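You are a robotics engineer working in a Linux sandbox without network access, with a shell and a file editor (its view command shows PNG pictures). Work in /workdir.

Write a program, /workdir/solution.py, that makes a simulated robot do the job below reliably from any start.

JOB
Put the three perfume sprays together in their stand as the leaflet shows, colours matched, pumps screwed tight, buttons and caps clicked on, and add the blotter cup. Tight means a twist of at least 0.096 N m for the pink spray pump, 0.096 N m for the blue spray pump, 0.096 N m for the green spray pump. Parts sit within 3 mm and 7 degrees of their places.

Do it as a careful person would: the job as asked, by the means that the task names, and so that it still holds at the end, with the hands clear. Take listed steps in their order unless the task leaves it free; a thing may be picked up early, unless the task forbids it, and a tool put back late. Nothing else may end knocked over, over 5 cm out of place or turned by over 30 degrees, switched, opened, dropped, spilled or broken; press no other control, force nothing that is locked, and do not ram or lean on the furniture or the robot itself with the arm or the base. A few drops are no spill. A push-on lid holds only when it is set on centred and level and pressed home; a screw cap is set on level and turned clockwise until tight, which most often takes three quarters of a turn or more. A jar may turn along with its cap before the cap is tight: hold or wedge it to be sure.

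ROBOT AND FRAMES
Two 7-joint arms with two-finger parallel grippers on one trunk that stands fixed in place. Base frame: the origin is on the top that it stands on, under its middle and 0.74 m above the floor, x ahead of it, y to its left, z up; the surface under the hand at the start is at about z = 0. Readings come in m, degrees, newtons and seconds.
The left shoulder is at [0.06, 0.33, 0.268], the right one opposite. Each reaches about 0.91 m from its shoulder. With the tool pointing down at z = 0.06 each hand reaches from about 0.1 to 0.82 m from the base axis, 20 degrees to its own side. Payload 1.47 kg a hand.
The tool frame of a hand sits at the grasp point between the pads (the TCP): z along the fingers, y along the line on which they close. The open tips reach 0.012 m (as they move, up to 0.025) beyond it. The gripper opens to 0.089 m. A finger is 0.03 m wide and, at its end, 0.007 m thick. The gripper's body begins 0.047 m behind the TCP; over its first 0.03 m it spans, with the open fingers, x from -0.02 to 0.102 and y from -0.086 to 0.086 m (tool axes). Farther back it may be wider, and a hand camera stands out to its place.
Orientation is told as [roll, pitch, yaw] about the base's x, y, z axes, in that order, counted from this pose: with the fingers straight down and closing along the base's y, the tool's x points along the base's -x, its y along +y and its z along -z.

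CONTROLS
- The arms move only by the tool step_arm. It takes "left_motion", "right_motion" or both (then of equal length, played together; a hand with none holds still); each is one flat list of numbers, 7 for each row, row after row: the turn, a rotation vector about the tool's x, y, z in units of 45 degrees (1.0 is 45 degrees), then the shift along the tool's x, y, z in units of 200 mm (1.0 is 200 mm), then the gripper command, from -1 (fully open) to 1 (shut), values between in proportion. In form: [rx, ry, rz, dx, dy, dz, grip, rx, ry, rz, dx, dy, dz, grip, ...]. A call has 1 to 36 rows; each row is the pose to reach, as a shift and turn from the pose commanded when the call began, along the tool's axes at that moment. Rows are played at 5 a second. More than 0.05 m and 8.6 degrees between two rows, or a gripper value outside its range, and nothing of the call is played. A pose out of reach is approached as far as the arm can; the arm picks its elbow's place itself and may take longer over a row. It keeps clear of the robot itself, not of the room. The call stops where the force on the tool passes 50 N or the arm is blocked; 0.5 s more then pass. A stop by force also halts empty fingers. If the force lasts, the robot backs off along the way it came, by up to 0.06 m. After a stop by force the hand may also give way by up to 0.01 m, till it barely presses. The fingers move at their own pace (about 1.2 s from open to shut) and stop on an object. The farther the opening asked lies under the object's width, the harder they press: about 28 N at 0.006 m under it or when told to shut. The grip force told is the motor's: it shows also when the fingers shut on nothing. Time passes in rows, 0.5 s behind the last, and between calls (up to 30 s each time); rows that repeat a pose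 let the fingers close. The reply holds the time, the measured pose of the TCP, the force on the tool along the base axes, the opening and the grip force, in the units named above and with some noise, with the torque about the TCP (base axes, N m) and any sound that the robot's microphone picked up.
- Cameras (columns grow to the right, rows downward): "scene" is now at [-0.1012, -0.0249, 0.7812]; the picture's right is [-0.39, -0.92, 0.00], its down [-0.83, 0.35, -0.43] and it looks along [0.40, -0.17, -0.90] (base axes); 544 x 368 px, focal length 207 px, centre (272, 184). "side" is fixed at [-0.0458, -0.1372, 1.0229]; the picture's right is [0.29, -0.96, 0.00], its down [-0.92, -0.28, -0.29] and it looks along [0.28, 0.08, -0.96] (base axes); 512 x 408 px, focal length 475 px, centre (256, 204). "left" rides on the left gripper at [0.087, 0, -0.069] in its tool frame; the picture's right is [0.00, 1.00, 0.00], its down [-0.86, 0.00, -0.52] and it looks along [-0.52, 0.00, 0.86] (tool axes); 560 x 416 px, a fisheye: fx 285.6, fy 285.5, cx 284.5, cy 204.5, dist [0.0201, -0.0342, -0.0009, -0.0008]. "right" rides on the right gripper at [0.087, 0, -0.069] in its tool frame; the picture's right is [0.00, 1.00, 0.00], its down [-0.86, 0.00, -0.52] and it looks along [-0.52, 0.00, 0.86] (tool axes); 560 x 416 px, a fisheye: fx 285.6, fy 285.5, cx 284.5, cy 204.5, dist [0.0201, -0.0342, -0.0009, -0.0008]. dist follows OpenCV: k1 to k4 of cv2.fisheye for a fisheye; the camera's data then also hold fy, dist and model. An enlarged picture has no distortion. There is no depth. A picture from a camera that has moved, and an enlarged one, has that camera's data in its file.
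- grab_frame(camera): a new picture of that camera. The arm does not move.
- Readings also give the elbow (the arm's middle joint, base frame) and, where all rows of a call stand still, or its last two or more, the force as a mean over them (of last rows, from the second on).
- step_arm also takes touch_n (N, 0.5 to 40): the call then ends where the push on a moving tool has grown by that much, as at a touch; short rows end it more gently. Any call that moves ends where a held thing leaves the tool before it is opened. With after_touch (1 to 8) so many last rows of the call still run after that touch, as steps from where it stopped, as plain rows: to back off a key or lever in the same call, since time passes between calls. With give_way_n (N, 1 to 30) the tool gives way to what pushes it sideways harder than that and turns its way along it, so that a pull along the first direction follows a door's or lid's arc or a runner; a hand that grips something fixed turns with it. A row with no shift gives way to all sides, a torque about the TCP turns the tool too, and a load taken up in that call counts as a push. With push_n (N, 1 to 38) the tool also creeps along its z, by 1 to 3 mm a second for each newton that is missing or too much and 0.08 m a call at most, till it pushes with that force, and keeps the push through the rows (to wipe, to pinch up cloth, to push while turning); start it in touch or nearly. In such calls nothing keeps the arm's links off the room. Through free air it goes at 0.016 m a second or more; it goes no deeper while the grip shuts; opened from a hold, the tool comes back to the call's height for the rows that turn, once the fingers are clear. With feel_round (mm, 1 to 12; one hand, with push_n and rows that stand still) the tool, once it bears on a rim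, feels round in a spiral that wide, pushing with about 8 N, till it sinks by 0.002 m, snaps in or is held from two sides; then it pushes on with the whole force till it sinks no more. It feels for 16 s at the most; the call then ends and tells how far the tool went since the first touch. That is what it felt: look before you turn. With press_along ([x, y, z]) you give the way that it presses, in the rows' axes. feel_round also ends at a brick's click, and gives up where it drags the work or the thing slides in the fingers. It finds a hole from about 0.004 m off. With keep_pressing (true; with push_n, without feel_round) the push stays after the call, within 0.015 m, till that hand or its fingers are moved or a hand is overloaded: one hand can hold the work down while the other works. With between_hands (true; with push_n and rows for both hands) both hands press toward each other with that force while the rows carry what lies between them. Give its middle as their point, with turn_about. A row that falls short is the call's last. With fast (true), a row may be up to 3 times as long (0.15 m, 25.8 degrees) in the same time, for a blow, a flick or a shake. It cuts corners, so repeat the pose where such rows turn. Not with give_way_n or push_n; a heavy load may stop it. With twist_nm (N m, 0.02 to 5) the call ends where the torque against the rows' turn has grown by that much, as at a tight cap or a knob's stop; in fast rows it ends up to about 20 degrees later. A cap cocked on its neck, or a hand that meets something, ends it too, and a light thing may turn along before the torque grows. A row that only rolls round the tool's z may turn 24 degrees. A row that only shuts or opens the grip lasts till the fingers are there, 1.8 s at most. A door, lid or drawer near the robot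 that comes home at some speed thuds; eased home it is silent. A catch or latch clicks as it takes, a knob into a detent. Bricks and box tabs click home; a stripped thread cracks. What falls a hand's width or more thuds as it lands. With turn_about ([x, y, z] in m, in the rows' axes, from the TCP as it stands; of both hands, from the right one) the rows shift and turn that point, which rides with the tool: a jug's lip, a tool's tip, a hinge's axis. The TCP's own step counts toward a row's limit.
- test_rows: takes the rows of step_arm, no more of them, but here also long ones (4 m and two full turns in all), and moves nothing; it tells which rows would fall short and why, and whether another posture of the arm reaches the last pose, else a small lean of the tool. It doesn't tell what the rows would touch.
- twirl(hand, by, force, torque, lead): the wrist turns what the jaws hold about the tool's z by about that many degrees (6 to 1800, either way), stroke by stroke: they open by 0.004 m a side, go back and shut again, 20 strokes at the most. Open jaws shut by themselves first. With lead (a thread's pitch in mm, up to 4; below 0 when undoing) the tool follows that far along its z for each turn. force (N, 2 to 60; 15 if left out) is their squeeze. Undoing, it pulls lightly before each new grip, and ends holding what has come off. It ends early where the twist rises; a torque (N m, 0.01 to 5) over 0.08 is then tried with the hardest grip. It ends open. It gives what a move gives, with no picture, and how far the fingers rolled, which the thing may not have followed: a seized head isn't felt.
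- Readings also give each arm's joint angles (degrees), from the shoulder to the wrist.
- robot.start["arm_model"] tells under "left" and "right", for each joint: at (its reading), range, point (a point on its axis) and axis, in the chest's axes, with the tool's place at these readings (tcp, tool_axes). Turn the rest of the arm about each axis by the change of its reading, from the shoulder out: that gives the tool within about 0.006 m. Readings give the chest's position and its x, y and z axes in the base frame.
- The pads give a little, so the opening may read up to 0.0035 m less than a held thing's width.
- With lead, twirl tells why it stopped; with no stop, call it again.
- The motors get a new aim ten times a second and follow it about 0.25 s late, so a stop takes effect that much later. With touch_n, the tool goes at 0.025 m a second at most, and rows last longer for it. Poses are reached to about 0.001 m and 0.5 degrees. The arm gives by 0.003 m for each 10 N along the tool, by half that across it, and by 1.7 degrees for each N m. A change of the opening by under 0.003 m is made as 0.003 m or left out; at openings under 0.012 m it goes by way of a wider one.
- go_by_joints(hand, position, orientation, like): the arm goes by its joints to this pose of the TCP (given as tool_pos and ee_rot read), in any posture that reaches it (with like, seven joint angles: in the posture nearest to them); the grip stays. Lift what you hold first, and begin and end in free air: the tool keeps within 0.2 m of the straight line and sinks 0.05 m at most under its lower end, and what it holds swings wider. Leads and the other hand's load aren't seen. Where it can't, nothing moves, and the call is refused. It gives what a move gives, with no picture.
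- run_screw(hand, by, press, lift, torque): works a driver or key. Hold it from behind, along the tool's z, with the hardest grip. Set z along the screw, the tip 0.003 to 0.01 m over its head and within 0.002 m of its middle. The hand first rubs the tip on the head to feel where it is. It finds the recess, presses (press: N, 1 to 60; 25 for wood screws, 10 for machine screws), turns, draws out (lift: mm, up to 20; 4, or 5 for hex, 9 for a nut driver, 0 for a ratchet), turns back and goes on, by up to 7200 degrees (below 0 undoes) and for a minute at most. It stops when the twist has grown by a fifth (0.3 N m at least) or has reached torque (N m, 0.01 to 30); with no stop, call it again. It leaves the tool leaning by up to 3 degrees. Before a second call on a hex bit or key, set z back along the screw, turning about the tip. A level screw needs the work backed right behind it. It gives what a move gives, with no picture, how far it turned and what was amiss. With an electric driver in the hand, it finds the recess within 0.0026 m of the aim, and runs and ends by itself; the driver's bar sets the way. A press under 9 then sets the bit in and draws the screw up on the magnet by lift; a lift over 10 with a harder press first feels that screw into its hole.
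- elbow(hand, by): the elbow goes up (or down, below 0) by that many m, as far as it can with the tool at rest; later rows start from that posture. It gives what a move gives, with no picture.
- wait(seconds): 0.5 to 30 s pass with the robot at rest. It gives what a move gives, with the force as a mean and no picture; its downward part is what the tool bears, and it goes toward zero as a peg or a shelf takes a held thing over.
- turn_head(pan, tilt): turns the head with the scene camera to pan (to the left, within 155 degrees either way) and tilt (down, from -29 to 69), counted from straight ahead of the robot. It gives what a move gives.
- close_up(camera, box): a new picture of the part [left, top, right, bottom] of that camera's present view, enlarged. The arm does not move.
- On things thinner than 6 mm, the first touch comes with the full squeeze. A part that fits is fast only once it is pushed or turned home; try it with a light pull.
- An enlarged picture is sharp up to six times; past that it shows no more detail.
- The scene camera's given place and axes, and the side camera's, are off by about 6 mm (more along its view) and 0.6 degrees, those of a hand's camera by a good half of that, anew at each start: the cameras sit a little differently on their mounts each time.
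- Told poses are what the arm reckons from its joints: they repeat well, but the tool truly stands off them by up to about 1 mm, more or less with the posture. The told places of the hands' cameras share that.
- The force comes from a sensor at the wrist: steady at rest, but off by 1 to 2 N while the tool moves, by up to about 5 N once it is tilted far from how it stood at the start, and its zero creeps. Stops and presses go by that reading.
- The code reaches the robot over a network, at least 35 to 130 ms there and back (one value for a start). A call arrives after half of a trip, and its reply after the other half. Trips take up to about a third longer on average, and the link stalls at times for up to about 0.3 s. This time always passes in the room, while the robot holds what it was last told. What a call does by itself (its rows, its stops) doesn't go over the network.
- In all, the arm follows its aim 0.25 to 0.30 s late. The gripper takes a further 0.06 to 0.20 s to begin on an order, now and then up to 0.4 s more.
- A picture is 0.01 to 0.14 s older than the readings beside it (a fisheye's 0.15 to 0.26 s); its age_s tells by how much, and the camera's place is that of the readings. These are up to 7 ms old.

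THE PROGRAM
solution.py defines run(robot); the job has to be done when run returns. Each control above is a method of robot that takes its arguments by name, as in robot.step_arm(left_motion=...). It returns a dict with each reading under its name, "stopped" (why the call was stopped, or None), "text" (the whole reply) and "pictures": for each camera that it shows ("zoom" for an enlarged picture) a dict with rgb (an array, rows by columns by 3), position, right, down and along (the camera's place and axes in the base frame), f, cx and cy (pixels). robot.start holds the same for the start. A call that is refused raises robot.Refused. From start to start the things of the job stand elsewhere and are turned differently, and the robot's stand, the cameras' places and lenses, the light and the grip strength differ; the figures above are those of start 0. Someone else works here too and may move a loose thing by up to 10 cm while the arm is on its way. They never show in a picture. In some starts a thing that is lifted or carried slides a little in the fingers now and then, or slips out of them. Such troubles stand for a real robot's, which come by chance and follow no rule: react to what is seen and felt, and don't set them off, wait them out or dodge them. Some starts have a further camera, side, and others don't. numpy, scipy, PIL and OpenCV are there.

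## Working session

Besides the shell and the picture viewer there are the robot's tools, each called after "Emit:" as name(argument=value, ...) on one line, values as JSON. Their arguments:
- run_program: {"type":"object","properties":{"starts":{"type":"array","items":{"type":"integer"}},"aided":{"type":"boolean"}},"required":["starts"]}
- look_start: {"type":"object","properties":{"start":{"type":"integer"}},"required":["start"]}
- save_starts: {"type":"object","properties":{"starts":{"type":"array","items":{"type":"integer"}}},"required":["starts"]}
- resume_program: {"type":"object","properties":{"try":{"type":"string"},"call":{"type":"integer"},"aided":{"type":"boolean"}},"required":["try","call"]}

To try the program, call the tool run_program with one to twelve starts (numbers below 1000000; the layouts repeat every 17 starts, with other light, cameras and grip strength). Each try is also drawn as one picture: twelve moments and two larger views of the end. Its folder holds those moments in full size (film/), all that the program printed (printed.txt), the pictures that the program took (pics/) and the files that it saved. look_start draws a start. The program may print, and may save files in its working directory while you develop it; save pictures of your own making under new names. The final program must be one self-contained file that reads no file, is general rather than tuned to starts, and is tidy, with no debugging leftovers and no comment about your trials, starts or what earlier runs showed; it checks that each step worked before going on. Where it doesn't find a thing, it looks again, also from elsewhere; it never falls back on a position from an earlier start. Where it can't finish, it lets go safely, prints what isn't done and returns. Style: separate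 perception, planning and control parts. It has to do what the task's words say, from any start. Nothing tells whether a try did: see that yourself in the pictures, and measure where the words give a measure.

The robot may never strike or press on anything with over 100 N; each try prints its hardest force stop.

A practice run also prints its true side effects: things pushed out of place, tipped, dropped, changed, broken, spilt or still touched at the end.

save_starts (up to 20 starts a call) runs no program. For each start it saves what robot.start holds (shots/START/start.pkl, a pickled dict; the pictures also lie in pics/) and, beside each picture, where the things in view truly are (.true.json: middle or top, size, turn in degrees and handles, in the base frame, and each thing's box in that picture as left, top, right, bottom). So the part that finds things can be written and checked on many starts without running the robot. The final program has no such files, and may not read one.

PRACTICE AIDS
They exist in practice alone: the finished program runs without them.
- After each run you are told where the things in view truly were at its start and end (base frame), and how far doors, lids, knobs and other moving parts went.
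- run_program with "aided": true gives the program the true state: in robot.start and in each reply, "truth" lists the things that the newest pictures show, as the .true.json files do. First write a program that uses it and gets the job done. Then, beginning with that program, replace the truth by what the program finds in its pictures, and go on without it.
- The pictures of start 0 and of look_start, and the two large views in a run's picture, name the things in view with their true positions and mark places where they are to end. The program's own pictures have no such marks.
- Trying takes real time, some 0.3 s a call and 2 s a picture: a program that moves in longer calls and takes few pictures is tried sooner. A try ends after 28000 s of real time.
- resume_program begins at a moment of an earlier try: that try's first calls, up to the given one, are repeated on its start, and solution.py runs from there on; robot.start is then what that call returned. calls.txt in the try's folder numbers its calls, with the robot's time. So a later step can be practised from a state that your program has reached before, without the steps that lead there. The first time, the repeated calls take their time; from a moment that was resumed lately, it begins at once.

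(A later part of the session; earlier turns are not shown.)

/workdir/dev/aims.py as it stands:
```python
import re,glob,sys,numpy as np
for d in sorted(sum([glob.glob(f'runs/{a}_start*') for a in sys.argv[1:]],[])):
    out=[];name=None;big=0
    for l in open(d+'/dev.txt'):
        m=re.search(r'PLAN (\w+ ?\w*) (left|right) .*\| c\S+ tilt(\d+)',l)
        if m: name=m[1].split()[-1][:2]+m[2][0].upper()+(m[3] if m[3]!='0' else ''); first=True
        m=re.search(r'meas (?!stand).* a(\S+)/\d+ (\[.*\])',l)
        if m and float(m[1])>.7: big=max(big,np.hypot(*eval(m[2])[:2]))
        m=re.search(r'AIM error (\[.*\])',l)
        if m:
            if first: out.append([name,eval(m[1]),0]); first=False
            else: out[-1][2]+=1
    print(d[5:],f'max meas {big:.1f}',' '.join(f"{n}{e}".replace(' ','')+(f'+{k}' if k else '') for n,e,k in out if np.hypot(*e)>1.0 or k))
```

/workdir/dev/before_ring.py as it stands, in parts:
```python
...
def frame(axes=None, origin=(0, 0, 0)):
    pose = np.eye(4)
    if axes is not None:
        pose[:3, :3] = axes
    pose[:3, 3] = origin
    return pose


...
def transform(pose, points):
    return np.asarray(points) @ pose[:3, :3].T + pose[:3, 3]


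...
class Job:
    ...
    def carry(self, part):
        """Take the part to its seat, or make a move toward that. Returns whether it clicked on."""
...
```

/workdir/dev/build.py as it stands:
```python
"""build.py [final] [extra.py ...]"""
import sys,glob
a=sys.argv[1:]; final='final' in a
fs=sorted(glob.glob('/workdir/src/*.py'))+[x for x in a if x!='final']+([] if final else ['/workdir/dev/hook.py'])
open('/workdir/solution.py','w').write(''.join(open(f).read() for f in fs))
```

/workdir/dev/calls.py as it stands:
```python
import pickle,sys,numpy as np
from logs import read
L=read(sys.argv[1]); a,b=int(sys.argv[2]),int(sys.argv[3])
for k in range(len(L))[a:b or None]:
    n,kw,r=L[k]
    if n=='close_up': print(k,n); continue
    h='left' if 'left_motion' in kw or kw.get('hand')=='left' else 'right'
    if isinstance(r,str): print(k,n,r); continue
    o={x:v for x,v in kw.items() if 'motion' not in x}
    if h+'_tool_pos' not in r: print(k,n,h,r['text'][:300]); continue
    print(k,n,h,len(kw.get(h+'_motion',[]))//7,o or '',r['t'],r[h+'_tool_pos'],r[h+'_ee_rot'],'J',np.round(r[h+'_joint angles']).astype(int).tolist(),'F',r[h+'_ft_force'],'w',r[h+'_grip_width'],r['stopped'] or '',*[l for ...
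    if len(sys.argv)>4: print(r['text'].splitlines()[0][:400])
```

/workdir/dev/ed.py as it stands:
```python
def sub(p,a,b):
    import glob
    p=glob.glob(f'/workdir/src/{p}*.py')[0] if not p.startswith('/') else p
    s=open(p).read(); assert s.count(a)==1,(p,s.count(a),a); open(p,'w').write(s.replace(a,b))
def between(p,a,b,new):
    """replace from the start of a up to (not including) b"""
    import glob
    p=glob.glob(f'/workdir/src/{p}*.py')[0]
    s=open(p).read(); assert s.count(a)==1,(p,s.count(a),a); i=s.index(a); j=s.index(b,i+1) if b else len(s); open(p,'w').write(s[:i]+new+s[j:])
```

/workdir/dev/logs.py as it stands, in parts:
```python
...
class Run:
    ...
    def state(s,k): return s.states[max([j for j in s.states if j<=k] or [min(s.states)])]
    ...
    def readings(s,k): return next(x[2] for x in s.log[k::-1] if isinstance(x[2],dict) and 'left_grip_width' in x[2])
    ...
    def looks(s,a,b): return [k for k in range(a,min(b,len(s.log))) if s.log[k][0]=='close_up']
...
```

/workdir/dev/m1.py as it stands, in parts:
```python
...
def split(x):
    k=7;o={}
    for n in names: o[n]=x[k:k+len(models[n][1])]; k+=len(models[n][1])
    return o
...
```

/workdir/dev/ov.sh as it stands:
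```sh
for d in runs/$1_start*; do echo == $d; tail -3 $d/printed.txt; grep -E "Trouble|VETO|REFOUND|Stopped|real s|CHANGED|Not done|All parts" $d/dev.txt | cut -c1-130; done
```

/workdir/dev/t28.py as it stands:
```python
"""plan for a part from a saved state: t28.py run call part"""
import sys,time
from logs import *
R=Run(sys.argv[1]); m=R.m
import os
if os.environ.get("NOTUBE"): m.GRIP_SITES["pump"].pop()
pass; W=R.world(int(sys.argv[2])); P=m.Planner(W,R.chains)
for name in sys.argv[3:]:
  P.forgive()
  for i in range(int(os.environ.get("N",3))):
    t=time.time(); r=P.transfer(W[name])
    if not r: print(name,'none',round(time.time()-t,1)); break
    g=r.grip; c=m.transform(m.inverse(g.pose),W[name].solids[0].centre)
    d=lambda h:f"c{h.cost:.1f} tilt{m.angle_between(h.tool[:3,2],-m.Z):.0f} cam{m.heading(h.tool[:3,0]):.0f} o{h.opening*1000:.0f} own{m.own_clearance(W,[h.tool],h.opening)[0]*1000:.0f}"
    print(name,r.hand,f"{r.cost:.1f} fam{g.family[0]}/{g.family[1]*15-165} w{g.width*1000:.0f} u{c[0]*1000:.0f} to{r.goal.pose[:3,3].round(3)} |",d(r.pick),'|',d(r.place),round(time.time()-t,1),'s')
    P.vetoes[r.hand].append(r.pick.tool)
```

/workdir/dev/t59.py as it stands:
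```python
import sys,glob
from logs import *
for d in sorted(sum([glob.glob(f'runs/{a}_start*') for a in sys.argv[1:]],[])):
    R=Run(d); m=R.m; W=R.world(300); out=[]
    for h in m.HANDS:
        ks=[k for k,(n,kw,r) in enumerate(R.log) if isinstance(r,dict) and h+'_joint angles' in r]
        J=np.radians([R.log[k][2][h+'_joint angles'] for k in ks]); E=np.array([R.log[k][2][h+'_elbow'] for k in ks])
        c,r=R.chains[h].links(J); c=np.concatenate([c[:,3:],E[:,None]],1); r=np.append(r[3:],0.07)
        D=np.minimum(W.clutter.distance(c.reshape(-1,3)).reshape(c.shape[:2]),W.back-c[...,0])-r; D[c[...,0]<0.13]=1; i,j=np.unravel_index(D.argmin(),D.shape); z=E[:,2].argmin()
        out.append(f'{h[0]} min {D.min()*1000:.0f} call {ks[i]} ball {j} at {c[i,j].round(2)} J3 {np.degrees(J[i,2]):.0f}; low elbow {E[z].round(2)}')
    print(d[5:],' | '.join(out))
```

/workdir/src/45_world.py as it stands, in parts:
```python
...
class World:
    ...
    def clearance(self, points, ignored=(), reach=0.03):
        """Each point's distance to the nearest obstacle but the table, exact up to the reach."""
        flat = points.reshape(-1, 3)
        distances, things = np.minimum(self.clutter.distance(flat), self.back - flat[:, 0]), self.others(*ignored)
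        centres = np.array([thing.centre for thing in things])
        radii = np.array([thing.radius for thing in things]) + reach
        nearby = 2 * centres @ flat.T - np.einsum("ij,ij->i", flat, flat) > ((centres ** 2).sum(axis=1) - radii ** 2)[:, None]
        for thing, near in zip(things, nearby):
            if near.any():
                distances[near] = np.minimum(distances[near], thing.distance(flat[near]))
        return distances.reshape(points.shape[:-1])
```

```bash
cd /workdir && export PYTHONPATH=dev:$PYTHONPATH OMP_NUM_THREADS=1; python3 - <<'E'
from ed import *
sub('45','centres = np.array([thing.centre for thing in things])','centres = np.reshape([thing.centre for thing in things], (-1, 3))')
E
python3 dev/build.py dev/spy.py; python3 dev/t28.py 051_start102 546 'blue pump'; python3 dev/t28.py 051_start102 311 'pink pump'; rm -rf runs/052*
```

```text
blue pump right 5.8 fam0/-30 w24 u-6 to[ 0.264 -0.008  0.07 ] | c3.1 tilt60 cam120 o38 own166 | c1.2 tilt30 cam29 o38 own173 8.8 s
blue pump right 0.8 fam0/-75 w24 u0 to[0.328 0.38  0.012] | c0.3 tilt15 cam120 o38 own146 | c0.4 tilt15 cam60 o38 own117 17.6 s
blue pump left 1.4 fam0/90 w24 u0 to[0.328 0.38  0.012] | c0.6 tilt15 cam-60 o38 own140 | c0.5 tilt15 cam-120 o38 own142 17.4 s
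pink pump right 7.3 fam0/60 w24 u-0 to[0.264 0.054 0.074] | c1.2 tilt30 cam12 o38 own252 | c4.8 tilt60 cam104 o38 own130 19.3 s
pink pump right 1.1 fam0/-90 w24 u0 to[0.305 0.228 0.012] | c0.6 tilt15 cam-168 o38 own223 | c0.2 tilt0 cam30 o38 own121 28.2 s
pink pump right 1.1 fam0/90 w24 u0 to[0.297 0.23  0.012] | c0.7 tilt0 cam12 o38 own224 | c0.3 tilt0 cam-60 o38 own131 33.8 s
```

Emit:
run_program(starts=[119,105,115,109], aided=true)

```text
start 119: the program ran to its end; ended at 1927 s after 1130 calls; force stops 0; side effects: none; picture: runs/053_start119/film.png
truly, at the start (base frame, m): marble perfume stand middle [0.264, -0.039, 0.014], turned -91.0 degrees; pink perfume bottle middle [0.17, 0.154, 0.031], turned -72.0 degrees; blue perfume bottle middle [0.189, 0.094, 0.031], turned 40.0 degrees; green perfume bottle middle [0.359, 0.217, 0.031], turned 145.0 degrees; blotter cup middle [0.155, -0.216, 0.042], turned 121.0 degrees; pink spray pump middle [0.391, -0.346, 0.012], turned 102.0 degrees; pink spray button middle [0.436, -0.032, 0.007], turned 153.0 degrees; pink spray cap middle [0.386, 0.026, 0.014], turned 84.0 degrees; blue spray pump middle [0.165, 0.019, 0.012], turned 129.0 degrees; blue spray button middle [0.186, -0.17, 0.007], turned -105.0 degrees; blue spray cap middle [0.153, 0.252, 0.014], turned 29.0 degrees; green spray pump middle [0.184, -0.286, 0.012], turned 33.0 degrees; green spray button middle [0.307, -0.391, 0.007], turned 161.0 degrees; green spray cap middle [0.454, 0.251, 0.014], turned -77.0 degrees; powder brush middle [0.445, -0.467, 0.034], turned -90.0 degrees; pump holder middle [0.328, -0.25, 0.025], turned -87.0 degrees
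truly, at the end (base frame, m): marble perfume stand middle [0.264, -0.039, 0.014], turned -91.0 degrees; pink perfume bottle middle [0.265, 0.054, 0.043], turned -91.0 degrees; blue perfume bottle middle [0.264, -0.008, 0.043], turned 90.0 degrees; green perfume bottle middle [0.264, -0.071, 0.043], turned 90.0 degrees; blotter cup middle [0.262, -0.133, 0.054], turned 60.0 degrees; pink spray pump middle [0.265, 0.054, 0.062], turned -153.0 degrees; pink spray button middle [0.265, 0.054, 0.092], turned -118.0 degrees; pink spray cap middle [0.265, 0.054, 0.091], turned -151.0 degrees; blue spray pump middle [0.264, -0.008, 0.062], turned 10.0 degrees; blue spray button middle [0.264, -0.008, 0.092], turned -76.0 degrees; blue spray cap middle [0.264, -0.008, 0.091], turned 103.0 degrees; green spray pump middle [0.264, -0.071, 0.062], turned 178.0 degrees; green spray button middle [0.264, -0.071, 0.092], turned -169.0 degrees; green spray cap middle [0.264, -0.071, 0.091], turned 148.0 degrees; stepped side middle [0.215, 0.675, 0.083], turned -90.0 degrees; stepped side middle [0.215, 0.72, 0.083], turned -90.0 degrees

start 105: the program ran to its end; ended at 1465 s after 855 calls; force stops 0; side effects: none; picture: runs/053_start105/film.png
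truly, at the start (base frame, m): marble perfume stand middle [0.314, 0.011, 0.014], turned -91.0 degrees; pink perfume bottle middle [0.404, -0.061, 0.031], turned -30.0 degrees; blue perfume bottle middle [0.456, 0.345, 0.031], turned -160.0 degrees; green perfume bottle middle [0.145, 0.024, 0.031], turned 75.0 degrees; blotter cup middle [0.186, -0.187, 0.042], turned 84.0 degrees; pink spray pump middle [0.234, 0.053, 0.012], turned -117.0 degrees; pink spray button middle [0.406, -0.288, 0.007], turned 6.0 degrees; pink spray cap middle [0.27, 0.181, 0.014], turned 121.0 degrees; blue spray pump middle [0.398, -0.24, 0.012], turned 0.0 degrees; blue spray button middle [0.246, -0.08, 0.007], turned -39.0 degrees; blue spray cap middle [0.151, -0.084, 0.014], turned 63.0 degrees; green spray pump middle [0.437, 0.061, 0.012], turned 136.0 degrees; green spray button middle [0.208, 0.278, 0.007], turned -144.0 degrees; green spray cap middle [0.229, 0.005, 0.014], turned 171.0 degrees; pump holder middle [0.32, -0.19, 0.025], turned -90.0 degrees; perfume spray leaflet middle [0.606, -0.06, 0.133], turned -87.0 degrees
truly, at the end (base frame, m): marble perfume stand middle [0.314, 0.011, 0.014], turned -91.0 degrees; pink perfume bottle middle [0.317, 0.105, 0.043], turned -92.0 degrees; blue perfume bottle middle [0.315, 0.042, 0.043], turned 89.0 degrees; green perfume bottle middle [0.313, -0.02, 0.043], turned 89.0 degrees; blotter cup middle [0.312, -0.082, 0.054], turned 97.0 degrees; pink spray pump middle [0.317, 0.105, 0.062], turned 1.0 degrees; pink spray button middle [0.317, 0.105, 0.092], turned 64.0 degrees; pink spray cap middle [0.317, 0.105, 0.091], turned 105.0 degrees; blue spray pump middle [0.315, 0.042, 0.062], turned -84.0 degrees;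 blue spray button middle [0.315, 0.042, 0.092], turned -42.0 degrees; blue spray cap middle [0.315, 0.042, 0.091], turned 124.0 degrees; green spray pump middle [0.313, -0.02, 0.062], turned -79.0 degrees; green spray button middle [0.313, -0.02, 0.092], turned -116.0 degrees; green spray cap middle [0.313, -0.02, 0.091], turned 169.0 degrees; stepped side middle [0.215, 0.725, 0.083], turned -90.0 degrees; stepped side middle [0.215, 0.77, 0.083], turned -90.0 degrees

start 115: the program ran to its end; ended at 1610 s after 928 calls; force stops 0; side effects: none; picture: runs/053_start115/film.png
truly, at the start (base frame, m): marble perfume stand middle [0.325, -0.095, 0.014], turned -90.0 degrees; pink perfume bottle middle [0.32, 0.073, 0.031], turned 83.0 degrees; blue perfume bottle middle [0.216, -0.112, 0.031], turned -25.0 degrees; green perfume bottle middle [0.147, -0.141, 0.031], turned -165.0 degrees; blotter cup middle [0.201, -0.183, 0.042], turned 90.0 degrees; pink spray pump middle [0.182, -0.272, 0.012], turned -70.0 degrees; pink spray button middle [0.191, 0.149, 0.007], turned -7.0 degrees; pink spray cap middle [0.403, 0.174, 0.014], turned 61.0 degrees; blue spray pump middle [0.408, -0.034, 0.012], turned 39.0 degrees; blue spray button middle [0.088, 0.034, 0.007], turned 34.0 degrees; blue spray cap middle [0.559, 0.132, 0.014], turned 53.0 degrees; green spray pump middle [0.147, -0.046, 0.012], turned -89.0 degrees; green spray button middle [0.204, 0.003, 0.007], turned -174.0 degrees; green spray cap middle [0.082, 0.12, 0.014], turned -148.0 degrees; perfume spray leaflet middle [0.578, -0.16, 0.133], turned -97.0 degrees; pump holder middle [0.32, -0.29, 0.025], turned -90.0 degrees
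truly, at the end (base frame, m): marble perfume stand middle [0.325, -0.095, 0.014], turned -90.0 degrees; pink perfume bottle middle [0.326, -0.001, 0.043], turned 90.0 degrees; blue perfume bottle middle [0.324, -0.064, 0.043], turned -90.0 degrees; green perfume bottle middle [0.325, -0.126, 0.043], turned -89.0 degrees; blotter cup middle [0.325, -0.188, 0.054], turned 108.0 degrees; pink spray pump middle [0.326, -0.001, 0.062], turned 40.0 degrees; pink spray button middle [0.326, -0.001, 0.092], turned -36.0 degrees; pink spray cap middle [0.326, -0.001, 0.091], turned 46.0 degrees; blue spray pump middle [0.324, -0.064, 0.062], turned 43.0 degrees; blue spray button middle [0.324, -0.064, 0.092], turned 64.0 degrees; blue spray cap middle [0.324, -0.064, 0.091], turned -117.0 degrees; green spray pump middle [0.325, -0.126, 0.062], turned 41.0 degrees; green spray button middle [0.325, -0.126, 0.093], turned 171.0 degrees; green spray cap middle [0.325, -0.126, 0.091], turned -102.0 degrees; stepped side middle [0.215, 0.67, 0.083], turned -90.0 degrees; stepped side middle [0.215, 0.625, 0.083], turned -90.0 degrees

start 109: the program ran to its end; ended at 1893 s after 1061 calls; force stops 0; side effects: none; picture: runs/053_start109/film.png
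truly, at the start (base frame, m): marble perfume stand middle [0.325, -0.095, 0.014], turned -90.0 degrees; pink perfume bottle middle [0.363, 0.089, 0.031], turned -7.0 degrees; blue perfume bottle middle [0.481, 0.133, 0.031], turned 143.0 degrees; green perfume bottle middle [0.408, -0.186, 0.031], turned 47.0 degrees; blotter cup middle [0.143, -0.128, 0.042], turned -88.0 degrees; pink spray pump middle [0.172, -0.331, 0.012], turned 147.0 degrees; pink spray button middle [0.368, 0.146, 0.007], turned -115.0 degrees; pink spray cap middle [0.175, -0.043, 0.014], turned -84.0 degrees; blue spray pump middle [0.245, -0.103, 0.012], turned -25.0 degrees; blue spray button middle [0.401, -0.132, 0.007], turned 96.0 degrees; blue spray cap middle [0.282, 0.194, 0.014], turned 175.0 degrees; green spray pump middle [0.396, -0.04, 0.012], turned -59.0 degrees; green spray button middle [0.313, 0.061, 0.007], turned -57.0 degrees; green spray cap middle [0.464, 0.031, 0.014], turned -176.0 degrees; pump holder middle [0.32, -0.29, 0.025], turned -90.0 degrees; perfume spray leaflet middle [0.614, -0.128, 0.133], turned -90.0 degrees
truly, at the end (base frame, m): marble perfume stand middle [0.325, -0.095, 0.014], turned -90.0 degrees; pink perfume bottle middle [0.325, -0.002, 0.043], turned -89.0 degrees; blue perfume bottle middle [0.325, -0.063, 0.043], turned 90.0 degrees; green perfume bottle middle [0.325, -0.126, 0.043], turned 90.0 degrees; blotter cup middle [0.325, -0.188, 0.054], turned -73.0 degrees; pink spray pump middle [0.325, -0.002, 0.062], turned -60.0 degrees; pink spray button middle [0.325, -0.002, 0.092], turned -134.0 degrees; pink spray cap middle [0.325, -0.002, 0.091], turned -53.0 degrees; blue spray pump middle [0.325, -0.063, 0.062], turned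 -15.0 degrees; blue spray button middle [0.325, -0.063, 0.092], turned 171.0 degrees; blue spray cap middle [0.325, -0.063, 0.091], turned 159.0 degrees; green spray pump middle [0.325, -0.126, 0.062], turned 58.0 degrees; green spray button middle [0.325, -0.126, 0.092], turned -66.0 degrees; green spray cap middle [0.325, -0.126, 0.091], turned -161.0 degrees; stepped side middle [0.215, 0.67, 0.083], turned -90.0 degrees; stepped side middle [0.215, 0.625, 0.083], turned -90.0 degrees
```

```bash
cd /workdir; sh dev/ov.sh 053 | cut -c1-110; export PYTHONPATH=dev:$PYTHONPATH OMP_NUM_THREADS=1; python3 dev/aims.py 053; python3 dev/t59.py 053
```

```text
== runs/053_start105
[348]   hold w36.0 CHANGED [-0.0,0.0,-4.6] 0.0 truth-belief [0.3,0.0,0.2] tilt 0 vs 0
[440]   hold w24.0 CHANGED [-0.0,-0.0,-7.1] 0.0 truth-belief [2.0,0.1,13.2] tilt 124 vs 90
[450] Trouble: the blue pump is 8 mm and 4 degrees off where it was.
[855] All parts are fitted.
[855] real s 2446 cpu 327 MB 760 {'step_arm': 1211, 'test_rows': 196, 'close_up': 259, 'go_by_joints': 43, 'tw
== runs/053_start109
[343] Trouble: the part slipped out of the left hand.
[374] REFOUND pink pump [0.627 0.182 0.012] [0.97 0.26 0.  ] ([0.628, 0.182, 0.011], 87)
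[402]   VETO [True, False] row 16: the arm is stretched; short by 0.052 m and 4.0 degrees; anothe
[474] Trouble: the part slipped out of the left hand.
[524] REFOUND blue pump [ 0.417 -0.028  0.012] [-0.34  0.94  0.  ] ([0.417, -0.028, 0.012], 90)
[610] Trouble: the green pump is 4 mm and 15 degrees off where it was.
[940] Trouble: the green cap is not seen where it was.
[990] REFOUND green cap [ 0.389 -0.029  0.013] [-0.  0.  1.] ([0.388, -0.029, 0.014], 0)
[1061] All parts are fitted.
[1061] real s 3161 cpu 479 MB 727 {'step_arm': 1589, 'test_rows': 303, 'close_up': 325, 'go_by_joints': 80, 't
== runs/053_start115
[715] Trouble: the part slipped out of the right hand.
[753] REFOUND blue cap [0.504 0.073 0.012] [0.68 0.74 0.  ] ([0.504, 0.073, 0.012], 89)
[791] Trouble: the blue cap is 5 mm and 0 degrees off where it was.
[883]   hold w33.3 CHANGED [-0.0,0.0,-2.8] 0.0 truth-belief [1.2,-0.0,1.3] tilt 0 vs 0
[906]   hold w33.3 CHANGED [0.0,0.0,-3.3] 0.0 truth-belief [-1.9,-0.1,-6.5] tilt 0 vs 0
[928] All parts are fitted.
[928] real s 2721 cpu 365 MB 728 {'step_arm': 1387, 'test_rows': 225, 'close_up': 257, 'go_by_joints': 54, 'tw
== runs/053_start119
[630] Trouble: the blue pump is 6 mm and 1 degrees off where it was.
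[680]   VETO [False, True] row 33: the arm is stretched; short by 0.02 m and 0.0 degrees; another
[685]   VETO [False, True] row 33: the arm is stretched; short by 0.022 m and 0.0 degrees; anothe
[687]   VETO [False, True] row 31: the arm is stretched; short by 0.023 m and 5.0 degrees; anothe
[878] Trouble: the green button is not seen on its seat.
[884] REFOUND green button [ 0.263 -0.069  0.095] [0. 0. 1.] ([0.263, -0.07, 0.096], 4)
[915] Trouble: the pink cap is not seen where it was.
[967] REFOUND pink cap [0.442 0.064 0.013] [-0. -0.  1.] ([0.443, 0.064, 0.014], 0)
[1130] All parts are fitted.
[1130] real s 3276 cpu 467 MB 894 {'step_arm': 1610, 'test_rows': 324, 'go_by_joints': 78, 'close_up': 344, 't
053_start105 max meas 1.0 boL[-1.1,-0.3]
053_start109 max meas 2.6 buR[1.2,0.5]
053_start115 max meas 1.0 cuL[1.1,-0.1]+2
053_start119 max meas 2.0 boR[0.7,-1.0] puR30[-1.1,-0.3] puL45[-1.2,-1.1] buL15[-1.3,-0.5]
053_start105 l min 102 call 146 ball 1 at [0.25 0.63 0.61] J3 -57; low elbow [0.14 0.04 0.3 ] | r min 84 call 402 ball 0 at [0.43 0.1  0.33] J3 29; low elbow [ 0.1  -0.05  0.36]
053_start109 l min 80 call 310 ball 1 at [ 0.41 -0.11  0.29] J3 38; low elbow [-0.21  0.35  0.4 ] | r min 60 call 618 ball 0 at [ 0.43 -0.1   0.3 ] J3 30; low elbow [ 0.12 -0.05  0.34]
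053_start115 l min 97 call 20 ball 4 at [0.14 0.53 0.61] J3 -56; low elbow [-0.2   0.38  0.41] | r min 33 call 711 ball 0 at [0.54 0.06 0.28] J3 36; low elbow [ 0.25 -0.12  0.35]
053_start119 l min 68 call 769 ball 1 at [0.39 0.01 0.28] J3 35; low elbow [0.21 0.08 0.33] | r min 81 call 654 ball 0 at [ 0.38 -0.02  0.33] J3 60; low elbow [-0.21 -0.38  0.38]
```

```bash
cd /workdir && export PYTHONPATH=dev:$PYTHONPATH OMP_NUM_THREADS=1; grep -E "PLAN .* pump|PLAN pink bottle" runs/053_start119/dev.txt | cut -c1-170; grep -E "PLAN .* pump" runs/051_start102/dev.txt | cut -c1-170; grep -E "PLAN .* pump" runs/053_start109/dev.txt | cut -c1-170; python3 dev/calls.py 053_start109 338 344 | cut -c1-130; python3 dev/calls.py 053_start109 471 475 | cut -c1-130;  python3 dev/calls.py 053_start115 712 716 | cut -c1-130
```

```text
[468] PLAN pink bottle right 0.3 fam0/0 w24 u0 v3 to[0.265 0.055 0.012] | c0.2 tilt0 cam108 o38 e1 l1 | c0.2 tilt0 cam89 o38 e1 l1 t None
[554] PLAN pink pump right 7.0 fam0/60 w24 u-0 v3 to[0.265 0.055 0.074] | c1.0 tilt30 cam12 o38 e1 l1 | c4.7 tilt60 cam104 o38 e1 l1 t None
[600] PLAN blue pump right 0.3 fam0/-90 w24 u0 v10 to[0.305 0.228 0.012] | c0.2 tilt0 cam-51 o38 e1 l1 | c0.0 tilt0 cam30 o38 e1 l1 t None
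[623] PLAN blue pump right 5.2 fam0/-30 w24 u-6 v3 to[ 0.264 -0.007  0.07 ] | c2.8 tilt60 cam30 o38 e1 l1 | c1.1 tilt30 cam29 o38 e1 l1 t 913.4
[631] PLAN blue pump right 5.3 fam0/-30 w24 u-6 v3 to[ 0.264 -0.007  0.07 ] | c2.8 tilt60 cam31 o38 e1 l1 | c1.1 tilt30 cam29 o38 e1 l1 t 930.1
[673] PLAN green pump left 10.1 fam0/-60 w24 u0 v3 to[ 0.263 -0.069  0.074] | c1.1 tilt30 cam-147 o38 e1 l1 | c7.7 tilt60 cam-31 o38 e1 l1 t None
[685] PLAN green pump left 11.0 fam0/-60 w24 u0 v3 to[ 0.263 -0.069  0.074] | c1.0 tilt30 cam-147 o38 e1 l1 | c8.8 tilt60 cam-46 o38 e1 l1 t None
[687] PLAN green pump left 2.7 fam0/-60 w24 u-6 v6 to[ 0.38  -0.122  0.012] | c1.7 tilt30 cam-147 o30 e1 l3 | c0.5 tilt30 cam30 o38 e1 l1 t None
[712] PLAN green pump left 7.5 fam0/-45 w24 u-6 v3 to[ 0.263 -0.069  0.074] | c0.9 tilt45 cam30 o38 e1 l1 | c5.1 tilt45 cam179 o38 e1 l1 t 1228.4
[311] PLAN pink pump right 0.4 fam0/90 w24 u0 v10 to[0.297 0.23  0.012] | c0.2 tilt0 cam12 o38 e1 l1 | c0.2 tilt0 cam-60 o38 e1 l1 t None
[334] PLAN pink pump right 4.5 fam0/-30 w24 u-6 v3 to[0.264 0.054 0.07 ] | c2.0 tilt60 cam120 o38 e1 l1 | c1.1 tilt30 cam29 o38 e1 l1 t 368.3
[522] PLAN blue pump right 0.3 fam0/-90 w24 u0 v10 to[0.297 0.23  0.012] | c0.2 tilt0 cam-51 o38 e1 l1 | c0.0 tilt0 cam120 o38 e1 l1 t None
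[546] PLAN blue pump right 4.5 fam0/-30 w24 u-6 v3 to[ 0.264 -0.008  0.07 ] | c2.0 tilt60 cam120 o38 e1 l1 | c1.1 tilt30 cam29 o38 e1 l1 t 775.3
[590] PLAN green pump left 9.7 fam0/-60 w24 u0 v3 to[ 0.263 -0.07   0.074] | c1.1 tilt30 cam-147 o38 e1 l1 | c7.4 tilt60 cam-31 o38 e1 l1 t None
[326] PLAN pink pump left 4.8 fam2/-90 w3 u-32 v6 to[0.456 0.275 0.012] | c1.2 tilt15 cam-33 o9 e1 l1 | c0.0 tilt0 cam-0 o17 e1 l1 t None
[374] PLAN pink pump left 0.8 fam0/105 w24 u3 v6 to[0.445 0.203 0.012] | c0.4 tilt15 cam15 o38 e1 l1 | c0.2 tilt15 cam-30 o38 e1 l1 t None
[396] PLAN pink pump right 4.2 fam0/75 w24 u-6 v4 to[ 0.325 -0.001  0.07 ] | c0.4 tilt15 cam-30 o38 e1 l1 | c3.1 tilt75 cam-75 o38 e1 l1 t 547.2
[450] PLAN blue pump left 0.7 fam0/-90 w24 u0 v10 to[0.456 0.275 0.012] | c0.5 tilt0 cam155 o38 e1 l1 | c0.2 tilt0 cam-0 o38 e1 l1 t None
[524] PLAN blue pump left 3.0 fam0/-90 w24 u6 v3 to[0.481 0.25  0.012] | c1.6 tilt15 cam-70 o38 e1 l1 | c0.0 tilt0 cam-0 o38 e1 l1 t None
[553] PLAN blue pump right 4.3 fam0/-30 w24 u-6 v3 to[ 0.325 -0.063  0.07 ] | c1.7 tilt60 cam-0 o38 e1 l1 | c1.2 tilt30 cam30 o38 e1 l1 t 956.5
[602] PLAN green pump right 0.5 fam0/-75 w24 u0 v6 to[0.481 0.25  0.012] | c0.3 tilt15 cam121 o38 e1 l1 | c0.1 tilt15 cam-0 o38 e1 l1 t None
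[611] PLAN green pump right 0.6 fam0/-90 w24 u0 v5 to[0.481 0.25  0.012] | c0.2 tilt15 cam106 o38 e1 l1 | c0.1 tilt15 cam-0 o38 e1 l1 t 1145.7
[635] PLAN green pump right 4.0 fam0/-30 w24 u-6 v3 to[ 0.325 -0.125  0.07 ] | c1.5 tilt60 cam-0 o38 e1 l1 | c1.0 tilt30 cam30 o38 e1 l1 t 1207.5
338 close_up
339 step_arm left 7  433.7 [0.1935, -0.3392, 0.0902] [15.0, 0.0, 147.2] J [55, 46, 28, 82, -12, 46, 49] F [0.6, 0.3, 0.5] w 0.0029
340 close_up
341 test_rows left every row is in reach
342 step_arm left 20  439.6 [0.465, -0.0559, 0.3604] [5.6, -0.9, 163.7] J [33, 16, 11, 75, 2, 87, 27] F [0.4, 0.4, 0.2] w 0.0029 
343 step_arm left 14  442.4 [0.4879, 0.2562, 0.3605] [0.5, 0.2, 178.9] J [14, -9, -4, 105, 0, 84, 9] F [0.3, 0.7, 0.7] w 0.0 stopp
471 step_arm left 7  785.7 [0.2532, -0.107, 0.086] [0.0, -0.1, -24.5] J [18, 20, 50, 125, -23, 44, -122] F [0.0, 0.6, 0.4] w 0.023
472 close_up
473 test_rows left every row is in reach
474 step_arm left 20  790.6 [0.4273, 0.1096, 0.1462] [0.1, 0.1, 99.4] J [-3, -2, 34, 133, 2, 48, -51] F [-0.1, 0.7, 0.6] w 0.0 sto
712 close_up
713 step_arm right 2  1269.6 [0.5589, 0.1324, 0.0294] [0.1, -0.1, -135.1] J [22, 62, 36, 64, -36, 64, 14] F [-0.2, -0.3, 0.7] w 0.
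714 close_up
715 step_arm right 7  1271.7 [0.5583, 0.132, 0.0893] [0.1, -0.1, -135.1] J [22, 57, 38, 63, -33, 70, 12] F [-0.1, -0.2, 0.3] w 0.0
```

```bash
cd /workdir && export PYTHONPATH=dev:$PYTHONPATH OMP_NUM_THREADS=1; cat > dev/t63.py <<'E'
"""collect carries -> dev/carry.pkl"""
import sys,glob,re,pickle
from logs import *
out=[]
for d in sorted(sum([glob.glob(f'runs/{a}_start*') for a in sys.argv[1:]],[])):
    R=Run(d); m=R.m; names={}
    for l in open(d+'/dev.txt'):
        g=re.match(r'\[(\d+)\] PLAN (\w+ ?\w*) (left|right)',l)
        if g: names[int(g[1])]=g[2]
    zs=[]
    for k,(nm,kw,r) in enumerate(R.log[:-1]):
        if nm=='test_rows' and R.log[k+1][0]=='step_arm' and k>min(R.states):
            h=list(kw)[0].split('_')[0]; j=k+1
            if not(kw[h+'_motion'][6]==1 and R.readings(k)[h+'_grip_width']>0.002 and R.log[k-1][0]=='close_up'): continue
            while j+1<len(R.log) and R.log[j+1][0]=='step_arm' and h+'_motion' in R.log[j+1][1]: j+=1
            if R.readings(j)[h+'_grip_width']<0.002: continue
            def P(k):
                r=R.readings(k); return m.frame(m.Rotation.from_euler('xyz',r[h+'_ee_rot'],degrees=True).as_matrix()@m.FINGERS_DOWN,r[h+'_tool_pos'])
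            z=m.transform(P(k),np.reshape(kw[h+'_motion'],(-1,7))[:,3:6]*.2)[:,2].max(); zs.append(z)
            s=R.state(k); out.append(dict(d=d,k=k,h=h,name=names[max(x for x in names if x<k)],a=P(k),b=P(j),J=np.radians(R.readings(k)[h+'_joint angles']),w=R.readings(k)[h+'_grip_width'],z=z,things=s['things'],back=s['back'],heights=R.state(0)['heights'],start={x:R.start[x] for x in ('arm_model','chest axes','chest position')}))
    print(d[5:],' '.join(f'{z*100:.0f}' for z in zs))
pickle.dump(out,open('dev/carry.pkl','wb'))
E
python3 dev/t63.py 047 048 049 051 053; cat > dev/t64.py <<'E'
from logs import *
R=Run('053_start119'); m=R.m
print(' '.join(f"{k}{R.log[k][1]['camera'][0]}" for k in R.looks(0,470) if R.log[k][1]['box'][2]-R.log[k][1]['box'][0]>400))
print([ (k,r if isinstance(r,str) else r['text'][:100]) for k,(n,kw,r) in enumerate(R.log[:470]) if isinstance(r,str) or (n=='test_rows' and 'every' not in r['text'])])
E
python3 dev/t64.py
```

```text
047_start19 13 12 17 14 17 33 12 30 17 17 17 18 18 18 14
047_start20 12 17 12 9 18 27 18 9 17 24 17 30 18 18 18 14
047_start23 13 12 13 15 27 18 17 17 17 17 18 18 18 14
047_start35 14 36 14 12 17 9 17 18 17 27 17 18 18 17 14
048_start26 12 17 14 17 15 18 33 36 17 17 17 18 18 17 13
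048_start27 38 12 12 9 18 9 18 17 17 17 17 18 18 18 29
048_start30 12 13 32 37 18 18 18 9 18 17 17 17 17 18 18 13
048_start31 12 17 14 9 18 9 18 17 17 17 17 17 18 18 13
049_start24 12 17 12 24 9 17 15 18 9 33 17 17 17 18 18 18 13
049_start32 29 12 12 17 18 33 18 17 17 17 17 18 18 14
049_start33 12 14 14 24 24
049_start41 12 14 12 24 18 15 18 9 33 17 17 17 18 18 18 13
051_start101 12 14 14 24 24 18 30 9 17 30 17 30 18 18 17 14
051_start102 14 17 17 24 18 9 36 24 17 17 17 18 27 24 13
051_start103 14 41 17 12 17 9 17 18 17 27 17 18 17 18 14
051_start104 12 12 17 12 9 18 33 12 18 17 18 17 18 17 17 14
053_start105 12 14 12 12 21 24 17 9 24 24 17 17 18 17 18 14
053_start109 12 14 12 9 17 21 21 12 24 17 17 17 18 18 18 13
053_start115 12 13 32 18 18 18 18 9 18 17 17 17 18 9 17 18 13
053_start119 14 17 17 24 9 18 12 36 17 17 17 18 27 24 13
10l 26r 36r 39r 42r 45r 48r 51r 55r 58r 61r 69l 72l 75l 78l 81l 84l 88l 91l 94l 249r 252r 255r 258r 261r 264r 268r 271r 274r 282l 285l 288l 291l 294l 297l 301l 304l 307l 359r 362r 365r 368r 371r 375r 379r 382r 385r 393l 396l 399l 402l 405l 408l 412l 415l 418l
[]
```

```bash
cd /workdir && ls && wc -l src/*.py
```

```text
dev
pics
runs
shots
solution.py
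src
start0
    14 src/00_head.py
    93 src/10_geometry.py
    55 src/20_solids.py
   134 src/25_models.py
   171 src/30_view.py
   217 src/35_fit.py
   216 src/40_find.py
    93 src/45_world.py
    75 src/50_kinematics.py
   109 src/55_route.py
   216 src/60_grasp.py
   180 src/65_plan.py
   195 src/70_arm.py
   163 src/75_crew.py
   233 src/80_skills.py
   216 src/90_job.py
  2380 total
```

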